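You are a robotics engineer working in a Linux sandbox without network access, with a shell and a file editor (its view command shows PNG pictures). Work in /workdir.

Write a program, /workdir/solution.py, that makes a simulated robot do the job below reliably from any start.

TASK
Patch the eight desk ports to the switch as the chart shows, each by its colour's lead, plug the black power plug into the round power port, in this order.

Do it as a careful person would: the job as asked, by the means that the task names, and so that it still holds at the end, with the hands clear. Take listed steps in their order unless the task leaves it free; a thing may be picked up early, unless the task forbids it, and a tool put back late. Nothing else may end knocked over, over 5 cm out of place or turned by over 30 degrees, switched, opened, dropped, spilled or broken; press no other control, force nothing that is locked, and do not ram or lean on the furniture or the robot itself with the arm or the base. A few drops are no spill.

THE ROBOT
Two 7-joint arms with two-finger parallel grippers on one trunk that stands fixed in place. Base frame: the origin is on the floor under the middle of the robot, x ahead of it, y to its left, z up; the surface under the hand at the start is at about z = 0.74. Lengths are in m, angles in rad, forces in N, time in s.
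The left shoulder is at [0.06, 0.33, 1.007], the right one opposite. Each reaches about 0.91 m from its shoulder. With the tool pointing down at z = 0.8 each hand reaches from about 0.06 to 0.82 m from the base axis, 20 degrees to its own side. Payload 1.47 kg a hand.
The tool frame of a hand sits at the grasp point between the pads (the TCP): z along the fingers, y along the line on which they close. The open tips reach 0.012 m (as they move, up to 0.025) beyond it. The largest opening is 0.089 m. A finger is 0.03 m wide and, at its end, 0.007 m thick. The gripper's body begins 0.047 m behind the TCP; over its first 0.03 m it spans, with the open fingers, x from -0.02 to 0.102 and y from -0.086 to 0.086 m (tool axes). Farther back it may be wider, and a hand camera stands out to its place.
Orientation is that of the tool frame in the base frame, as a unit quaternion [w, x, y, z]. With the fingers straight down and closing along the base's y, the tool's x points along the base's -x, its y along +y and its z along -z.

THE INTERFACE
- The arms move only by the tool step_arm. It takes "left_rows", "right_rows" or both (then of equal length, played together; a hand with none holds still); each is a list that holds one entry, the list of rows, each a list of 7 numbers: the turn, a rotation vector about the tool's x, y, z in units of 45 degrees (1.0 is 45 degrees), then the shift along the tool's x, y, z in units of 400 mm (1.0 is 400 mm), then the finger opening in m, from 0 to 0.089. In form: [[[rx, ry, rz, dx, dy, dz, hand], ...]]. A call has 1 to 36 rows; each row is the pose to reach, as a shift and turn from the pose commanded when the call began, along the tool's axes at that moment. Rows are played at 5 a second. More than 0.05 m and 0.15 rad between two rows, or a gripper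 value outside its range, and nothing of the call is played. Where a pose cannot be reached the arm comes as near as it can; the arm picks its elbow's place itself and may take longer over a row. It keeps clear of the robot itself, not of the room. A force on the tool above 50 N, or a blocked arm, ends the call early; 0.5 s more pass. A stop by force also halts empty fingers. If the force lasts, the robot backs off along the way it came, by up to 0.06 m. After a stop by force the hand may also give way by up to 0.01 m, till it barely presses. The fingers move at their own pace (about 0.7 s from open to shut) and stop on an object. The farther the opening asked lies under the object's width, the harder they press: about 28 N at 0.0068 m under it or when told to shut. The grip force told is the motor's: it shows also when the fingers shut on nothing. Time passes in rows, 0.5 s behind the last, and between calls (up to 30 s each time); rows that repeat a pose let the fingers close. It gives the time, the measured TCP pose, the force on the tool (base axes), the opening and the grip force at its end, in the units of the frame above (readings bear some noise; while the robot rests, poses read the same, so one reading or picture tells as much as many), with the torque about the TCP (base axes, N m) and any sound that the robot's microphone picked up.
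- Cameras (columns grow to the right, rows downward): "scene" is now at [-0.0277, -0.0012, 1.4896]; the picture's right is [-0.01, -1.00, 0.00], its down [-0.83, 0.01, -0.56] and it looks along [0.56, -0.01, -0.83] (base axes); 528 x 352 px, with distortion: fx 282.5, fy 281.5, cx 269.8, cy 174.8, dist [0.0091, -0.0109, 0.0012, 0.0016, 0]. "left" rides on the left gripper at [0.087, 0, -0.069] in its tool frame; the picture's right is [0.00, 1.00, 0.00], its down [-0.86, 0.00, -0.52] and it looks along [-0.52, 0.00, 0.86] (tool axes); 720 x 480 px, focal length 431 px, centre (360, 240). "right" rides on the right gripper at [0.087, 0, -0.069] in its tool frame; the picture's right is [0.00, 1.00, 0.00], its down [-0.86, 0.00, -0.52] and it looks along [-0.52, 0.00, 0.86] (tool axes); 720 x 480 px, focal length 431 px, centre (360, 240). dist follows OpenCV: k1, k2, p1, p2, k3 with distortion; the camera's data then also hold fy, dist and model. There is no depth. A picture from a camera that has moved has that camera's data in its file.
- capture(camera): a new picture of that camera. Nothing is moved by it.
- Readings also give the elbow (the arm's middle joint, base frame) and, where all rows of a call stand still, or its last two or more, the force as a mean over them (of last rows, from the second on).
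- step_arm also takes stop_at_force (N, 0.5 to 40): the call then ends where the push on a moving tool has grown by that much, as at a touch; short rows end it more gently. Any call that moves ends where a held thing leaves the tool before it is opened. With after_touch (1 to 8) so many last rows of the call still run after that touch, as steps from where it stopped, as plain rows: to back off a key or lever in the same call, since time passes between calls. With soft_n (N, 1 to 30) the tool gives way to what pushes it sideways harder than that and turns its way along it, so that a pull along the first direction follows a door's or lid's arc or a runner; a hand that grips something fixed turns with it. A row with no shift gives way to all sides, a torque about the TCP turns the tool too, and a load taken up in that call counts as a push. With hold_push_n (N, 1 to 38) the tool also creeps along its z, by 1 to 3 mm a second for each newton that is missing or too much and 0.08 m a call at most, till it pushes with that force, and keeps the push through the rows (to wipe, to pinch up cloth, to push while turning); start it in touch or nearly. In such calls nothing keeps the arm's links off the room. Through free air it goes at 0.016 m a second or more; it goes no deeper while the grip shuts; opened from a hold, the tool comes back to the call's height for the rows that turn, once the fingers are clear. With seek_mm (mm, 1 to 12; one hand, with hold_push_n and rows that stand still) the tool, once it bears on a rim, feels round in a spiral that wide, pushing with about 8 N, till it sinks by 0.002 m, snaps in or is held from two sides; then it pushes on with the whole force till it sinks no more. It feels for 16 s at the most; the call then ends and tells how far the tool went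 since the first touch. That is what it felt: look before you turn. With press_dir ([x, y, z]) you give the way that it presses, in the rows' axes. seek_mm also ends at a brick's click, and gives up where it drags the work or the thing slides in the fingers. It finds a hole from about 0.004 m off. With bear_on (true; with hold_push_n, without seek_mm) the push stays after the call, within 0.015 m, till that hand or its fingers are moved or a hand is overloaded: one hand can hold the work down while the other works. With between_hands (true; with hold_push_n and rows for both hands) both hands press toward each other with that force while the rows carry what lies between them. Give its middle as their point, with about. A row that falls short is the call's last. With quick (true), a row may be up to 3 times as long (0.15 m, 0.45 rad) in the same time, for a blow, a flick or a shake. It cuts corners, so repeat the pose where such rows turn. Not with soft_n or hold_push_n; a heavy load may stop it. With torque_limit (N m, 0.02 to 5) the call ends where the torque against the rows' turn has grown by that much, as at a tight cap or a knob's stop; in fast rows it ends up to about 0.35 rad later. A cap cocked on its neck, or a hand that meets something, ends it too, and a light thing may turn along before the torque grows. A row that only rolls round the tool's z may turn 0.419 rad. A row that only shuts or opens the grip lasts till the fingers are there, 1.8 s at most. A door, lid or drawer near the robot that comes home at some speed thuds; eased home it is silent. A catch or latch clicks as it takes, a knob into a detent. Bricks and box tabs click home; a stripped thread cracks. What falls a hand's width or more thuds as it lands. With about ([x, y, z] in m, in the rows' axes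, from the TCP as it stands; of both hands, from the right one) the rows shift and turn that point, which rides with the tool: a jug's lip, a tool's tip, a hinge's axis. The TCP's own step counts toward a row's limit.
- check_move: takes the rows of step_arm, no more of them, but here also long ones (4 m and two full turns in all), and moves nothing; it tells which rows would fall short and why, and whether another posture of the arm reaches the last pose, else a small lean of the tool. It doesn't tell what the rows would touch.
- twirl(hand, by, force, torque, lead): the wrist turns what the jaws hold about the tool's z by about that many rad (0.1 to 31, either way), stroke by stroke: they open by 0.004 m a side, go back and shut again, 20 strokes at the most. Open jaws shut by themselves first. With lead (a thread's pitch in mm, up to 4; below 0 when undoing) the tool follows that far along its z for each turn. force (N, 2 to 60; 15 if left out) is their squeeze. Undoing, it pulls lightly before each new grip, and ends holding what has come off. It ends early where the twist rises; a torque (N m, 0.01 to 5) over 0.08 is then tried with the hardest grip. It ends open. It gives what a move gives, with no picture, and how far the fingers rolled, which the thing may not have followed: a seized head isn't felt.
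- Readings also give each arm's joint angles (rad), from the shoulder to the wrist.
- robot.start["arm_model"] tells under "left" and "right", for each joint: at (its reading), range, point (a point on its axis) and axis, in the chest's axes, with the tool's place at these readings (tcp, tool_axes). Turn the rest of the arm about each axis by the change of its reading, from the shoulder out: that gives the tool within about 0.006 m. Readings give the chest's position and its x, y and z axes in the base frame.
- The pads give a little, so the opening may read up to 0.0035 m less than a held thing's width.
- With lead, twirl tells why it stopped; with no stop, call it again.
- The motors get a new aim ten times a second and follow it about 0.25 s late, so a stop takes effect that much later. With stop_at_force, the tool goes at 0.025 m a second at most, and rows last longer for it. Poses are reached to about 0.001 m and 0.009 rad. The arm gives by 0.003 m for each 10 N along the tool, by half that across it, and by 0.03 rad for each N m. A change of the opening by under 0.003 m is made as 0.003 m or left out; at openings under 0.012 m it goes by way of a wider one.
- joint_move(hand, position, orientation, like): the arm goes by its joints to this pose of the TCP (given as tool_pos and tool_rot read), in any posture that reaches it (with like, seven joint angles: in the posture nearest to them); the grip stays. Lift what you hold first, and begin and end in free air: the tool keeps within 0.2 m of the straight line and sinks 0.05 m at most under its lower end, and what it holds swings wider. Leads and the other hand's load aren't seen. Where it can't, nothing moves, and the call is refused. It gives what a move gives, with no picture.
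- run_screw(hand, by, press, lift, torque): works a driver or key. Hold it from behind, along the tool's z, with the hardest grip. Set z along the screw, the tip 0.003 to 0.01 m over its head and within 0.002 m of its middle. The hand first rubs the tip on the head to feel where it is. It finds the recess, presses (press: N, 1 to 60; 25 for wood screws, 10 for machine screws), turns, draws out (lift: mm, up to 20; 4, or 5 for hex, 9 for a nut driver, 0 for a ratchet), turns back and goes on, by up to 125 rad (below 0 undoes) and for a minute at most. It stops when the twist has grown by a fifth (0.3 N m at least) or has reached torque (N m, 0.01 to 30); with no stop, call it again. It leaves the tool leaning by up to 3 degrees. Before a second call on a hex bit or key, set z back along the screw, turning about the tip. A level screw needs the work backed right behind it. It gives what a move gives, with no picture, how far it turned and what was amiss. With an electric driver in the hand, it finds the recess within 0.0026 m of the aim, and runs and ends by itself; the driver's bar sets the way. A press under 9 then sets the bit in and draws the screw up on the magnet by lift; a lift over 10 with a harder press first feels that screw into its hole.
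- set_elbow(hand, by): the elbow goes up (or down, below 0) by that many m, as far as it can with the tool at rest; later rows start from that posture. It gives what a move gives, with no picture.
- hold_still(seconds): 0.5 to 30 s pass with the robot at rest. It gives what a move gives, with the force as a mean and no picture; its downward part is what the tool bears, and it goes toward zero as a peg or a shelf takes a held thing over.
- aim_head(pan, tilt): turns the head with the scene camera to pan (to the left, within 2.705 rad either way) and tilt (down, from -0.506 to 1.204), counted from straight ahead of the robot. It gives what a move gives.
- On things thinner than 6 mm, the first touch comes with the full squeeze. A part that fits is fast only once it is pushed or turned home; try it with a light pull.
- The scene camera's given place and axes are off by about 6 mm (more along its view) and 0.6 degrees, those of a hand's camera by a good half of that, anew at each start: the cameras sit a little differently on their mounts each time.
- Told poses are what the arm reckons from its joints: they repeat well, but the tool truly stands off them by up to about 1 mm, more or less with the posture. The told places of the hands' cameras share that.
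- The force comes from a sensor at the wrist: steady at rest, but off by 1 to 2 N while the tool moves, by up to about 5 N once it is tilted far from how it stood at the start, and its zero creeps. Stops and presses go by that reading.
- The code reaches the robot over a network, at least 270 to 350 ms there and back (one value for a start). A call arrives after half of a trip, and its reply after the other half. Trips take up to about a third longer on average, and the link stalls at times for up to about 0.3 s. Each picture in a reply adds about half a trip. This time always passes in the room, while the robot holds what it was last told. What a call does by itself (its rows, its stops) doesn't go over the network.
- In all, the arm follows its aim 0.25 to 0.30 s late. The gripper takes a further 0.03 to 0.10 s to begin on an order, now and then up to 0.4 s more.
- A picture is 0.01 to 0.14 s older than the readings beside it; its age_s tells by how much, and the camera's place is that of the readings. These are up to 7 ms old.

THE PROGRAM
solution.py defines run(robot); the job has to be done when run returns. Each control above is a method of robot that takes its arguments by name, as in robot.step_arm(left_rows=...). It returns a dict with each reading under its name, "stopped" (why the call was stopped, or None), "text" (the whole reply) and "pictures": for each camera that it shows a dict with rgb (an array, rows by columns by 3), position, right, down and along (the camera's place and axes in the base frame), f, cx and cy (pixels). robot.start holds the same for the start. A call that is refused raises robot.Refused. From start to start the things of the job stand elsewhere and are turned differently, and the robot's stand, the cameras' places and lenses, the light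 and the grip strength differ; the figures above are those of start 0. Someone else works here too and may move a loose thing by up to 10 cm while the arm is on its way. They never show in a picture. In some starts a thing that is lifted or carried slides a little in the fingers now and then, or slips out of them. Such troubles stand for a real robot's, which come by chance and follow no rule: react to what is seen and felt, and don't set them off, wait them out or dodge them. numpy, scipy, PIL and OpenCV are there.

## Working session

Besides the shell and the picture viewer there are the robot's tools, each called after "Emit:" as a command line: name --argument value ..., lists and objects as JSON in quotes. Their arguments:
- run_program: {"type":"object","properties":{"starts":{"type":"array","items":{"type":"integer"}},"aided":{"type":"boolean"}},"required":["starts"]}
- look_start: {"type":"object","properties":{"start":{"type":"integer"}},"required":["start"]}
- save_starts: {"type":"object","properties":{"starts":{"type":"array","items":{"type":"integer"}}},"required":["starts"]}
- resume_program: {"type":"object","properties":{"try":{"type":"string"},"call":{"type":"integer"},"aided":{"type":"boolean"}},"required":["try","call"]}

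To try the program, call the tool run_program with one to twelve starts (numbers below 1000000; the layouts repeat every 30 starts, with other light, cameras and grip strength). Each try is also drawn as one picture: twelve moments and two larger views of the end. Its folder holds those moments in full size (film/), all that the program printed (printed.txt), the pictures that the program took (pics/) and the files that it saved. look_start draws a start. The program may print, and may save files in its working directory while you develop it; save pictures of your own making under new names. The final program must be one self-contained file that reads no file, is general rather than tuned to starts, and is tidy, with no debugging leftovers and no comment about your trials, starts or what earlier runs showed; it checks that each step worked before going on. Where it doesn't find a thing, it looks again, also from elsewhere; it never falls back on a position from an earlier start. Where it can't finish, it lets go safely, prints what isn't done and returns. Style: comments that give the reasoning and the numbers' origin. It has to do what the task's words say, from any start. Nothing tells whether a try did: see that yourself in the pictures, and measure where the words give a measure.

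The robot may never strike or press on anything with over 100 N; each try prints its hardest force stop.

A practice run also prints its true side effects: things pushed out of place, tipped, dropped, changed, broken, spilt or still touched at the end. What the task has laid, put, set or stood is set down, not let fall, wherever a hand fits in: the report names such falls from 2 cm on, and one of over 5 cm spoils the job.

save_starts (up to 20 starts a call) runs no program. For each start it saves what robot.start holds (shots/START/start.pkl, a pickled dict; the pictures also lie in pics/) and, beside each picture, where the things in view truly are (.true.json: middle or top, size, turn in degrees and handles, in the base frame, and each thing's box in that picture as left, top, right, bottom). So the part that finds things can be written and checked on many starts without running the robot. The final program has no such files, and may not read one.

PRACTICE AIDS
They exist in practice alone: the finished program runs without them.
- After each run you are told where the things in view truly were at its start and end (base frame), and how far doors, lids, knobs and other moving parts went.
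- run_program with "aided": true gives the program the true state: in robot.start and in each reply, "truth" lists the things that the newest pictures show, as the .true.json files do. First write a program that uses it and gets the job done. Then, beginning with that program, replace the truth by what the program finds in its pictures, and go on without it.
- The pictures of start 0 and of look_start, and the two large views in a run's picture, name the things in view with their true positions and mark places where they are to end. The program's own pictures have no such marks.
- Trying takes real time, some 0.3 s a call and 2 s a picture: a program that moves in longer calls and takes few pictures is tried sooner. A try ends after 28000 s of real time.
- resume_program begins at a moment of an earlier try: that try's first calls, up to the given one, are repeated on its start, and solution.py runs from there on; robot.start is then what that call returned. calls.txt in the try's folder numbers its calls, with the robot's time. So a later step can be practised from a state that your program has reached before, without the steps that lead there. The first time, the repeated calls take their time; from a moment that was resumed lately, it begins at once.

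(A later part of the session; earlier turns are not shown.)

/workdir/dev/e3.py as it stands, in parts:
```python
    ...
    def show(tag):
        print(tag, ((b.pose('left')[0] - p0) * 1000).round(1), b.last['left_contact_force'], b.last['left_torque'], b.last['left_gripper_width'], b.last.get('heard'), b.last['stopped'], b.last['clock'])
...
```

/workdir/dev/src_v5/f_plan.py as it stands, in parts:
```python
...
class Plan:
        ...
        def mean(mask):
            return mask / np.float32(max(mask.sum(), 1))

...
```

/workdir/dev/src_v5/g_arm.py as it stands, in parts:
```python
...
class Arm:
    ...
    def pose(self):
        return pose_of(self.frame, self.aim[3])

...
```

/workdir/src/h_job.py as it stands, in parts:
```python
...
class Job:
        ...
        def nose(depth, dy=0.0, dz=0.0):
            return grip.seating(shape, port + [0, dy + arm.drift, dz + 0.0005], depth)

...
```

View /workdir/v/a.png

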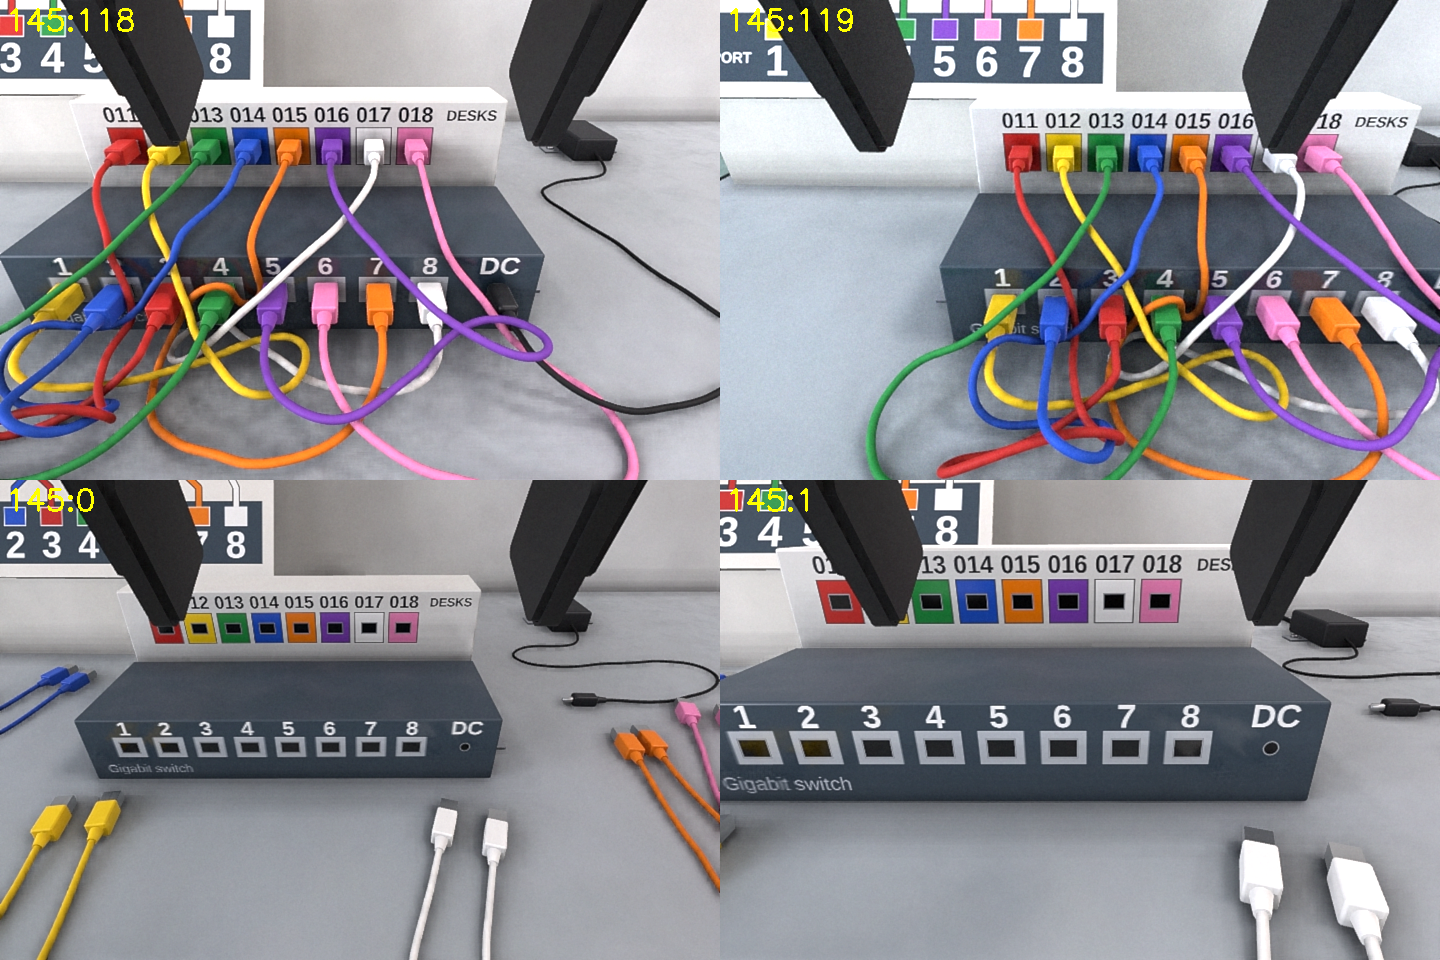

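```bash
cd /workdir; mkdir -p dev/src_v5; diff -rq src dev/src_v5
cat > src/a_head.py <<'E'
"""Patch the eight desk ports to the switch as the chart shows, then plug in the switch's power.

1. Survey. The head camera finds the rack (the switch with the desk panel behind it) roughly. Each hand camera
   then sights the ports from several sides, which gives the rack's place as that arm reckons it and the camera's
   mounting error. The chart and the colours of the desk ports are read.
2. Plug by plug: find it in a picture flattened onto the desk, choose a grip, look again from right above it,
   take it, check its width and how it sits in the fingers, feel for the port and push until the latch snaps.
   A plug that can't be gripped fit for its port is first moved to a free spot, by its body or by its cable.
3. Look at all ports, redo what is empty, and only then plug in the power.

Units are m, rad, N and s. The rack frame has its origin on the desk under the middle of the switch's eight ports,
x into the ports, y to the left and z up. A plug's frame has its x toward the plug's nose. The sizes of the robot
are those of its description, the sizes of the equipment are measured; where things are is always looked up.
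"""
import collections
import contextlib
import functools
import itertools
from dataclasses import dataclass, replace

import cv2
import numpy as np
from scipy import ndimage
from scipy.optimize import least_squares, linear_sum_assignment
from scipy.spatial.transform import Rotation

# ---------------------------------------------------------------------------------------------------- Geometry

TABLE = 0.74  # height of the desk top, from the robot's description
UP = np.array([0.0, 0.0, 1.0])


def rot(axis, angle):
    return Rotation.from_euler(axis, angle).as_matrix()


def unit(angle):
    """The level unit vector (or vectors) with this heading."""
    return np.stack([np.cos(angle), np.sin(angle), np.zeros_like(angle)], -1)


def wrap(angle):
    return (angle + np.pi) % (2 * np.pi) - np.pi


def grid(xs, ys, zs):
    """All combinations of the three lists (or single values), one to a row."""
    return np.array(list(itertools.product(np.atleast_1d(xs), np.atleast_1d(ys), np.atleast_1d(zs))))


class Frame:
    """An origin and three axes (the columns of a matrix), given in an outer frame."""

    def __init__(self, origin, axes):
        self.origin, self.axes = np.array(origin, float), np.array(axes, float)

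    @classmethod
    def level(cls, x, y, z, yaw):
        return cls([x, y, z], rot("z", yaw))

    @property
    def yaw(self):
        return np.arctan2(self.axes[1, 0], self.axes[0, 0])

    def out(self, points):
        return np.asarray(points) @ self.axes.T + self.origin

    def into(self, points):
        return (np.asarray(points) - self.origin) @ self.axes

    def __mul__(self, other):
        return Frame(self.out(other.origin), self.axes @ other.axes)

    def inverse(self):
        return Frame(-self.origin @ self.axes, self.axes.T)


def nudge(six):
    """The small correction made of a shift and a rotation vector."""
    return Frame(six[:3], Rotation.from_rotvec(six[3:]).as_matrix())


# ---------------------------------------------------------------------------------------- The equipment's sizes

# The rack, in its own frame. Ports count from the left.
PITCH = 0.030
PORT_Y = (3.5 - np.arange(8)) * PITCH
SWITCH_Z, PANEL_X, PANEL_Z, POWER_Y = 0.032, 0.105, 0.085, -0.145
RACK_LEFT, RACK_RIGHT = 0.140, -0.170
SWITCH_TOP, PANEL_TOP, PANEL_DEPTH = 0.055, 0.120, 0.045
SWITCH_PORTS, PANEL_PORTS = grid(0, PORT_Y, SWITCH_Z), grid(PANEL_X, PORT_Y, PANEL_Z)
POWER_PORT = np.array([0.0, POWER_Y, SWITCH_Z])
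HOLE = np.array([0.0065, 0.0045])  # half the width and height of a port's opening

# The desk round the rack: its edges, and boxes (low and high corner) for the hands to keep out of.
FRONT_EDGE, LEFT_EDGE = -0.20, 0.455
SOLIDS = np.array([[[0.0, RACK_RIGHT, 0], [PANEL_X, RACK_LEFT, SWITCH_TOP]],  # switch
                   [[PANEL_X, RACK_RIGHT, 0], [PANEL_X + PANEL_DEPTH, RACK_LEFT, PANEL_TOP]],  # panel
                   [[PANEL_X + PANEL_DEPTH, -0.04, 0], [0.45, 0.015, 0.04]],  # the panel's cable duct
                   [[0.30, -0.41, 0], [0.45, -0.31, 0.04]]])  # power supply


def on_chart(ys, zs):
    """Points on the chart's board, which leans back by 30 degrees from its lower edge at a height of 0.094."""
    points = grid(0.0, ys, zs)
    points[:, 0] = (points[:, 2] - 0.094) * 0.58
    return points


# The chart's lower row has one square for each switch port, in the colour of the lead that ends there.
CHART_PITCH = 0.0424
CHART_Y = (3.5 - np.arange(8)) * CHART_PITCH - 0.02
CHART_SQUARES = on_chart(CHART_Y, 0.153)
CHART_STEPS = np.array([[[max(0.0, on_chart(0, z)[0, 0]) - 0.005, -0.215, 0], [0.2, 0.215, z + 0.09]]
                        for z in (0.02, 0.11, 0.19, 0.27)])  # a staircase of boxes round the leaning board


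def rack_distance(point):
    return np.linalg.norm((point - np.clip(point, SOLIDS[0, 0], SOLIDS[1, 1]))[:2])


@dataclass(frozen=True)
class Shape:
    """A plug: its cross-section, and where its boot, body and nose end, counted from the middle of the body."""
    width: float
    height: float
    nose_width: float
    rear: float = -0.013
    front: float = 0.010
    tip: float = 0.023
    boot: float = -0.023

    def fits(self, width):
        """Does this jaw opening mean that the plug is held fit for its port? A flat plug reads 2 mm less on its
        side and more over its corners; the power plug's round pin goes in at any roll."""
        widest = self.width if self.width > self.height else np.hypot(self.width, self.height)
        return self.width - 0.00075 < width < widest + 0.0008


PATCH_PLUG = Shape(0.014, 0.012, 0.012)
POWER_PLUG = Shape(0.012, 0.012, 0.0055, tip=0.0195, boot=-0.021)
PLUG_AXIS = 0.006  # height of a lying plug's axis


def shape_of(colour):
    return POWER_PLUG if colour == "black" else PATCH_PLUG
E
cat > src/b_view.py <<'E'


# ---------------------------------------------------------------------------------------------------- Pictures

# A hand camera in its tool frame, from the robot's description.
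MOUNT = Frame([0.0866, 0.0, -0.0686], np.array([[0, 1, 0], [-0.85592, 0, -0.51711], [-0.51711, 0, 0.85592]]).T)


def tip_reach(opening):
    """How far the finger tips stand beyond the TCP: they swing from 0.025 when shut to 0.012 when open."""
    return 0.025 - 0.013 * (opening / 0.089) ** 2


def sample(image, pixels):
    """The image's values at (column, row) places; 0 outside it. OpenCV limits a map's sides, hence the folding."""
    flat = np.clip(pixels.reshape(-1, 2), -10, 1e4).astype(np.float32)
    count = len(flat)
    flat = np.vstack([flat, np.zeros((-count % 1024, 2), np.float32)]).reshape(-1, 1024, 2)
    values = cv2.remap(image, flat, None, cv2.INTER_LINEAR, borderMode=cv2.BORDER_CONSTANT)
    return values.reshape(-1, *image.shape[2:])[:count].reshape(*pixels.shape[:-1], *image.shape[2:])


class View:
    """A picture with its camera's pose, corrected by the mounting error. `free` is 0 where the fingers show."""

    def __init__(self, picture, error=np.zeros(6), opening=None):
        self.rgb = picture["rgb"].astype(np.float32)
        axes = np.array([picture["right"], picture["down"], picture["along"]]).T
        self.told = Frame(picture["position"], Rotation.from_matrix(axes).as_matrix())
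        self.pose = self.told * nudge(error)
        self.focal = np.array([picture["f"], picture.get("fy", picture["f"])])
        self.centre = np.array([picture["cx"], picture["cy"]]) - 0.5  # OpenCV counts from a pixel's middle
        self.dist = picture.get("dist")
        self.log = np.log(self.rgb.mean(axis=2) + 8)  # ratios don't depend on the light; 8 levels damp the grain
        self.free = np.ones(self.log.shape, np.float32)
        if opening is not None:
            self.mask_fingers(opening)

    def mask_fingers(self, opening):
        """Blank the fingers' outline, grown by 3 mm and 7 pixels for the camera's mounting error."""
        for side in (-1, 1):
            inner = opening / 2 - 0.003
            corners = grid([-0.018, 0.018], side * np.array([inner, inner + 0.013]),
                           [-0.04, tip_reach(opening) + 0.003])
            knuckle = grid([-0.018, 0.018], side * (inner + 0.035), -0.035)
            points = MOUNT.into(np.vstack([corners, knuckle]))
            hull = cv2.convexHull((points[:, :2] / points[:, 2:] * self.focal + self.centre).astype(np.int32))
            cv2.fillConvexPoly(self.free, hull, 0)
        self.free = cv2.erode(self.free, np.ones((15, 15), np.uint8))

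    def project(self, points, pose=None):
        p = (pose or self.pose).into(points)
        xy = p[..., :2] / np.maximum(p[..., 2:], 1e-3)
        if self.dist is not None:  # the radial terms do for the head camera's rough job
            r2 = np.minimum((xy ** 2).sum(-1, keepdims=True), 2.0)
            xy = xy * (1 + self.dist[0] * r2 + self.dist[1] * r2 ** 2)
        return xy * self.focal + self.centre
E
cat > src/c_rack.py <<'E'


# ------------------------------------------------------------------------------- Finding the rack and the chart

def match_model(view, points, light, shifts, yaws, blur):
    """Try a pattern of dark (0) and light (1) points at all these places; give the best correlation and its frame.
    Patterns with little contrast (under a tenth) or with more than a fifth hidden are marked down."""
    image = cv2.GaussianBlur(view.log, (0, 0), blur)
    best = (-1.0, None)
    for yaw in yaws:
        pixels = view.project(shifts[:, None] + points @ rot("z", yaw).T)
        seen, value = sample(view.free, pixels) > 0.99, sample(image, pixels)
        count = np.maximum(seen.sum(1, keepdims=True), 1)
        a = (value - (value * seen).sum(1, keepdims=True) / count) * seen
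        b = (light - (light * seen).sum(1, keepdims=True) / count) * seen
        score = (a * b).sum(1) / np.sqrt(((a * a).sum(1) + 0.01 * count[:, 0]) * (b * b).sum(1) + 1e-9)
        score *= np.minimum(1, seen.mean(1) / 0.8)
        k = score.argmax()
        if score[k] > best[0]:
            best = (score[k], Frame.level(*shifts[k], yaw))
    return best


def rough_rack(view):
    """The dark switch between the desk and the light panel, sought all over the part of the desk within reach."""
    ys = np.linspace(RACK_RIGHT + 0.012, RACK_LEFT - 0.012, 12)
    dark = np.vstack([grid([0.012, 0.05, 0.088], ys, SWITCH_TOP), grid(0, ys, 0.012)])
    ends = [RACK_RIGHT - 0.03, RACK_LEFT + 0.03]
    light = np.vstack([grid([-0.015, -0.035], ys, 0), grid(PANEL_X + 0.015, ys, PANEL_TOP), grid(PANEL_X, ys, 0.066),
                       grid(np.linspace(0.0, 0.1, 5), ends, SWITCH_TOP)])
    level = np.r_[np.zeros(len(dark)), np.ones(len(light))]
    shifts = grid(np.arange(0.35, 0.80, 0.008), np.arange(-0.45, 0.45, 0.008), TABLE)
    return match_model(view, np.vstack([dark, light]), level, shifts, np.arange(-0.3, 0.31, 0.06), 1.2)


def fine_rack(view, near):
    """The dark holes in their light frames, sought more than a pitch round the guess and then to a millimetre.
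    Dark points beyond both ends of the row keep the match from slipping by a port."""
    dark, light = [], []
    in_hole, on_frame, in_gap = np.outer([0.003, 0.009, PITCH / 2], [-1, 1])
    for y in PORT_Y:
        dark += [grid(0, y + in_hole, SWITCH_Z), grid(0, y + in_gap, SWITCH_Z), grid(0, y, SWITCH_Z - 0.014),
                 grid(PANEL_X, y + in_hole, PANEL_Z)]
        light += [grid(0, y + on_frame, SWITCH_Z), grid(0, y, SWITCH_Z + np.array([-0.007, 0.007])),
                  grid(PANEL_X, y, PANEL_Z - 0.02)]
    beyond = np.r_[PORT_Y[0] + np.array([0.021, 0.03, 0.039]), PORT_Y[7] - np.array([0.021, 0.03, 0.05])]
    dark, light = np.vstack([*dark, grid(0, beyond, SWITCH_Z)]), np.vstack(light)
    level = np.r_[np.zeros(len(dark)), np.ones(len(light))]
    for span, rise, step, turn in ((0.036, 0.012, 0.003, 0.025), (0.004, 0.004, 0.001, 0.006)):
        around = np.arange(-span, span + 1e-6, step)
        shifts = near.origin + grid(around, around, np.arange(-rise, rise + 1e-6, step))
        yaws = near.yaw + turn * np.arange(-3, 4)
        score, near = match_model(view, np.vstack([dark, light]), level, shifts, yaws, 1.2)
    return score, near


def find_chart(view, rack):
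    """The chart's dark band with the switch's squares, on its white board; it stands behind the rack, to the left."""
    gaps = np.r_[CHART_Y[0] + np.array([0.06, 0.04]), CHART_Y[0] + (0.5 - np.arange(9)) * CHART_PITCH]
    dark = on_chart(gaps, [0.112, 0.147, 0.160])
    light = np.vstack([on_chart(gaps, [0.099, 0.177]), on_chart([-0.207, 0.205], [0.12, 0.14, 0.16]), CHART_SQUARES])
    level = np.r_[np.zeros(len(dark)), np.ones(len(light) - 8), np.full(8, 0.6)]
    near = rack * Frame.level(0.24, 0.23, 0, 0)
    for span, step, turn in ((0.12, 0.004, 0.02), (0.006, 0.001, 0.005)):
        around = np.arange(-span, span + 1e-6, step)
        score, near = match_model(view, np.vstack([dark, light]), level, near.origin + grid(around, around, 0),
                                  near.yaw + turn * np.arange(-3, 4), 1.0)
    return score, near
E
cat > src/d_calib.py <<'E'


def sight_port(view, rack, port, search):
    """Where an empty port's hole is seen on the rack's face, within `search` of its place; None if it isn't."""
    step = 0.00025  # about half a pixel at working distance
    ray = rack.into(view.pose.origin) - port
    if -ray[0] < 0.3 * np.linalg.norm(ray):  # too glancing a view
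        return None
    margin = round(search / step)
    ys, zs = (np.arange(-n, n + 1) * step for n in np.round((HOLE + 0.002) / step) + margin)
    pixels = view.project(rack.out(port + np.stack(np.broadcast_arrays(0, ys, zs[:, None]), -1)))
    model = (np.abs(ys[margin:-margin]) > HOLE[0]) | (np.abs(zs[margin:-margin, None]) > HOLE[1])
    model = cv2.GaussianBlur(model.astype(np.float32), (0, 0), 1.5)
    score = cv2.matchTemplate(sample(np.sqrt(view.rgb.max(2)), pixels), model, cv2.TM_CCOEFF_NORMED)
    row, col = np.unravel_index(score.argmax(), score.shape)
    if score[row, col] < 0.8 or not (0 < row < 2 * margin and 0 < col < 2 * margin):
        return None
    if sample(view.free, pixels[row:row + model.shape[0], col:col + model.shape[1]]).min() < 0.99:
        return None
    peak = [(a - c) / (a - 2 * b + c) / 2 for a, b, c in (score[row, col - 1:col + 2], score[row - 1:row + 2, col])]
    return port + np.array([0, col - margin + peak[0], row - margin + peak[1]]) * step


# How far a hand camera may sit off its told place (most along its view) and axes, from the robot's description.
MOUNT_PLAY = np.array([0.003, 0.003, 0.006, 0.007, 0.007, 0.007])


def calibrate(views, rack):
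    """Fit the rack's frame and the camera's mounting error to the holes seen in views from different sides.

    A port forgives some 2 mm, less than the mounting error. Views are taken in one by one, so that each is searched
    with a good guess: within 12 mm, less than half a pitch. Each may be shifted by the arm's own error of about
    0.5 mm, and a hole is sighted to about 0.3 pixels. Gives None if the result doesn't fit the first view.
    """
    error = np.zeros(6)
    for count, search in [(k + 1, 0.012) for k in range(len(views))] + [(len(views), 0.003)]:
        sightings = []
        for view in views[:count]:
            view.pose = view.told * nudge(error)
            seen = [(port, sight_port(view, rack, port, search)) for port in np.vstack([SWITCH_PORTS, PANEL_PORTS])]
            seen = np.array([pair for pair in seen if pair[1] is not None])
            if len(seen) < 2:
                return None
            sightings.append((view, seen[:, 0], view.project(rack.out(seen[:, 1]))))

        def misses(x):
            place, mount, offsets = Frame.level(*x[:4]), nudge(x[4:10]), x[10:].reshape(-1, 3)
            pixels = [view.project(place.out(ports) + offset, view.told * mount) - found
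                      for (view, ports, found), offset in zip(sightings, offsets)]
            return np.r_[np.vstack(pixels).ravel() / 0.3, (x[2] - TABLE) / 0.0005, x[4:10] / MOUNT_PLAY,
                         x[10:] / 0.0005]

        guess = np.r_[rack.origin, rack.yaw, error, np.zeros(3 * count)]
        fit = least_squares(misses, guess, loss="soft_l1", f_scale=2, x_scale=0.001)
        rack, error = Frame.level(*fit.x[:4]), fit.x[4:10]
    for view in views:
        view.pose = view.told * nudge(error)
    score, again = fine_rack(views[0], rack)
    return (rack, error) if score > 0.7 and np.linalg.norm(again.origin - rack.origin) < 0.01 else None
E
cat > src/e_colour.py <<'E'


# ----------------------------------------------------------------------------------------------------- Colours

# Hue (degrees) and saturation of the leads, measured with the desk balanced to grey.
TINTS = {"red": (2, 0.73), "orange": (25, 0.81), "yellow": (46, 0.82), "green": (131, 0.60),
         "blue": (224, 0.71), "purple": (275, 0.51), "pink": (330, 0.42)}
COLOURS = [*TINTS, "white"]
LABEL = {name: k + 1 for k, name in enumerate([*COLOURS, "black"])}


def tint_labels(balanced):
    """Label each pixel with the nearest tint, if that is within the gap between the closest hues (22 degrees)
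    and the pixel has over half its saturation: blur halves it at a thing's true edge."""
    hue, saturation, value = cv2.split(cv2.cvtColor(balanced.astype(np.float32), cv2.COLOR_RGB2HSV))
    hues, full = np.array(list(TINTS.values())).T
    apart = np.abs((np.arange(361)[:, None] - hues + 180) % 360 - 180)
    nearest = apart.argmin(1)[hue.astype(int)]
    tinted = (saturation > 0.55 * full[nearest]) & (saturation * value > 0.2) & (apart.min(1)[hue.astype(int)] < 22)
    return np.where(tinted, nearest + 1, 0).astype(np.uint8)


def name_swatches(colours):
    """Share the eight names out among eight colours; also give the worst mismatch on the colour wheel."""
    hue, saturation, _ = cv2.cvtColor(colours.astype(np.float32)[None], cv2.COLOR_RGB2HSV)[0].T
    seen = saturation * np.exp(1j * np.radians(hue))
    known = np.array([s * np.exp(1j * np.radians(h)) for h, s in TINTS.values()] + [0])
    cost = np.abs(seen[:, None] - known)
    rows, cols = linear_sum_assignment(cost)
    return [COLOURS[k] for k in cols], cost[rows, cols].max()


def read_swatches(sights, centres, spread):
    """Name the colours round these points. The room is mostly grey, so a picture's median is its colour cast."""
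    colours = []
    for centre in centres:
        found = []
        for view, frame in sights:
            pixels = view.project(frame.out(centre + spread))
            found += list(sample(view.rgb, pixels)[sample(view.free, pixels) > 0.99] / np.median(view.rgb, axis=(0, 1)))
        if not found:
            return None, 1.0
        colours.append(np.median(found, axis=0))
    return name_swatches(np.array(colours))
E
grep -n "on_level\|name_swatches" dev/src_v5/*.py dev/*.py | cut -c1-140 | head
```

```text
dev/src_v5/b_view.py:35:    def on_level(self, pixels, z):
dev/src_v5/e_colour.py:18:def name_swatches(colours, grey):
dev/src_v5/e_colour.py:37:    return name_swatches(np.array(colours), 1.0)
dev/t3.py:8:    print(s,'base',rack.into(v.on_level(pts[s]['base'],TABLE)), rack.into(v.pose.origin))
dev/t3.py:10:        a=rack.into(v.pose.origin); b=rack.into(v.on_level(pts[s][k],0.9))
dev/t3.py:13:v=View(d['lo2'][0],np.array(E[34][1])/1000); print(V[34][1].into(v.on_level([(546,348),(70,335)],TABLE)))
dev/t3.py:15:v=View(d['lo2'][0],np.array(E[47][1])/1000); print(V[47][1].into(v.on_level([(443,373),(0,258)],TABLE)))
```

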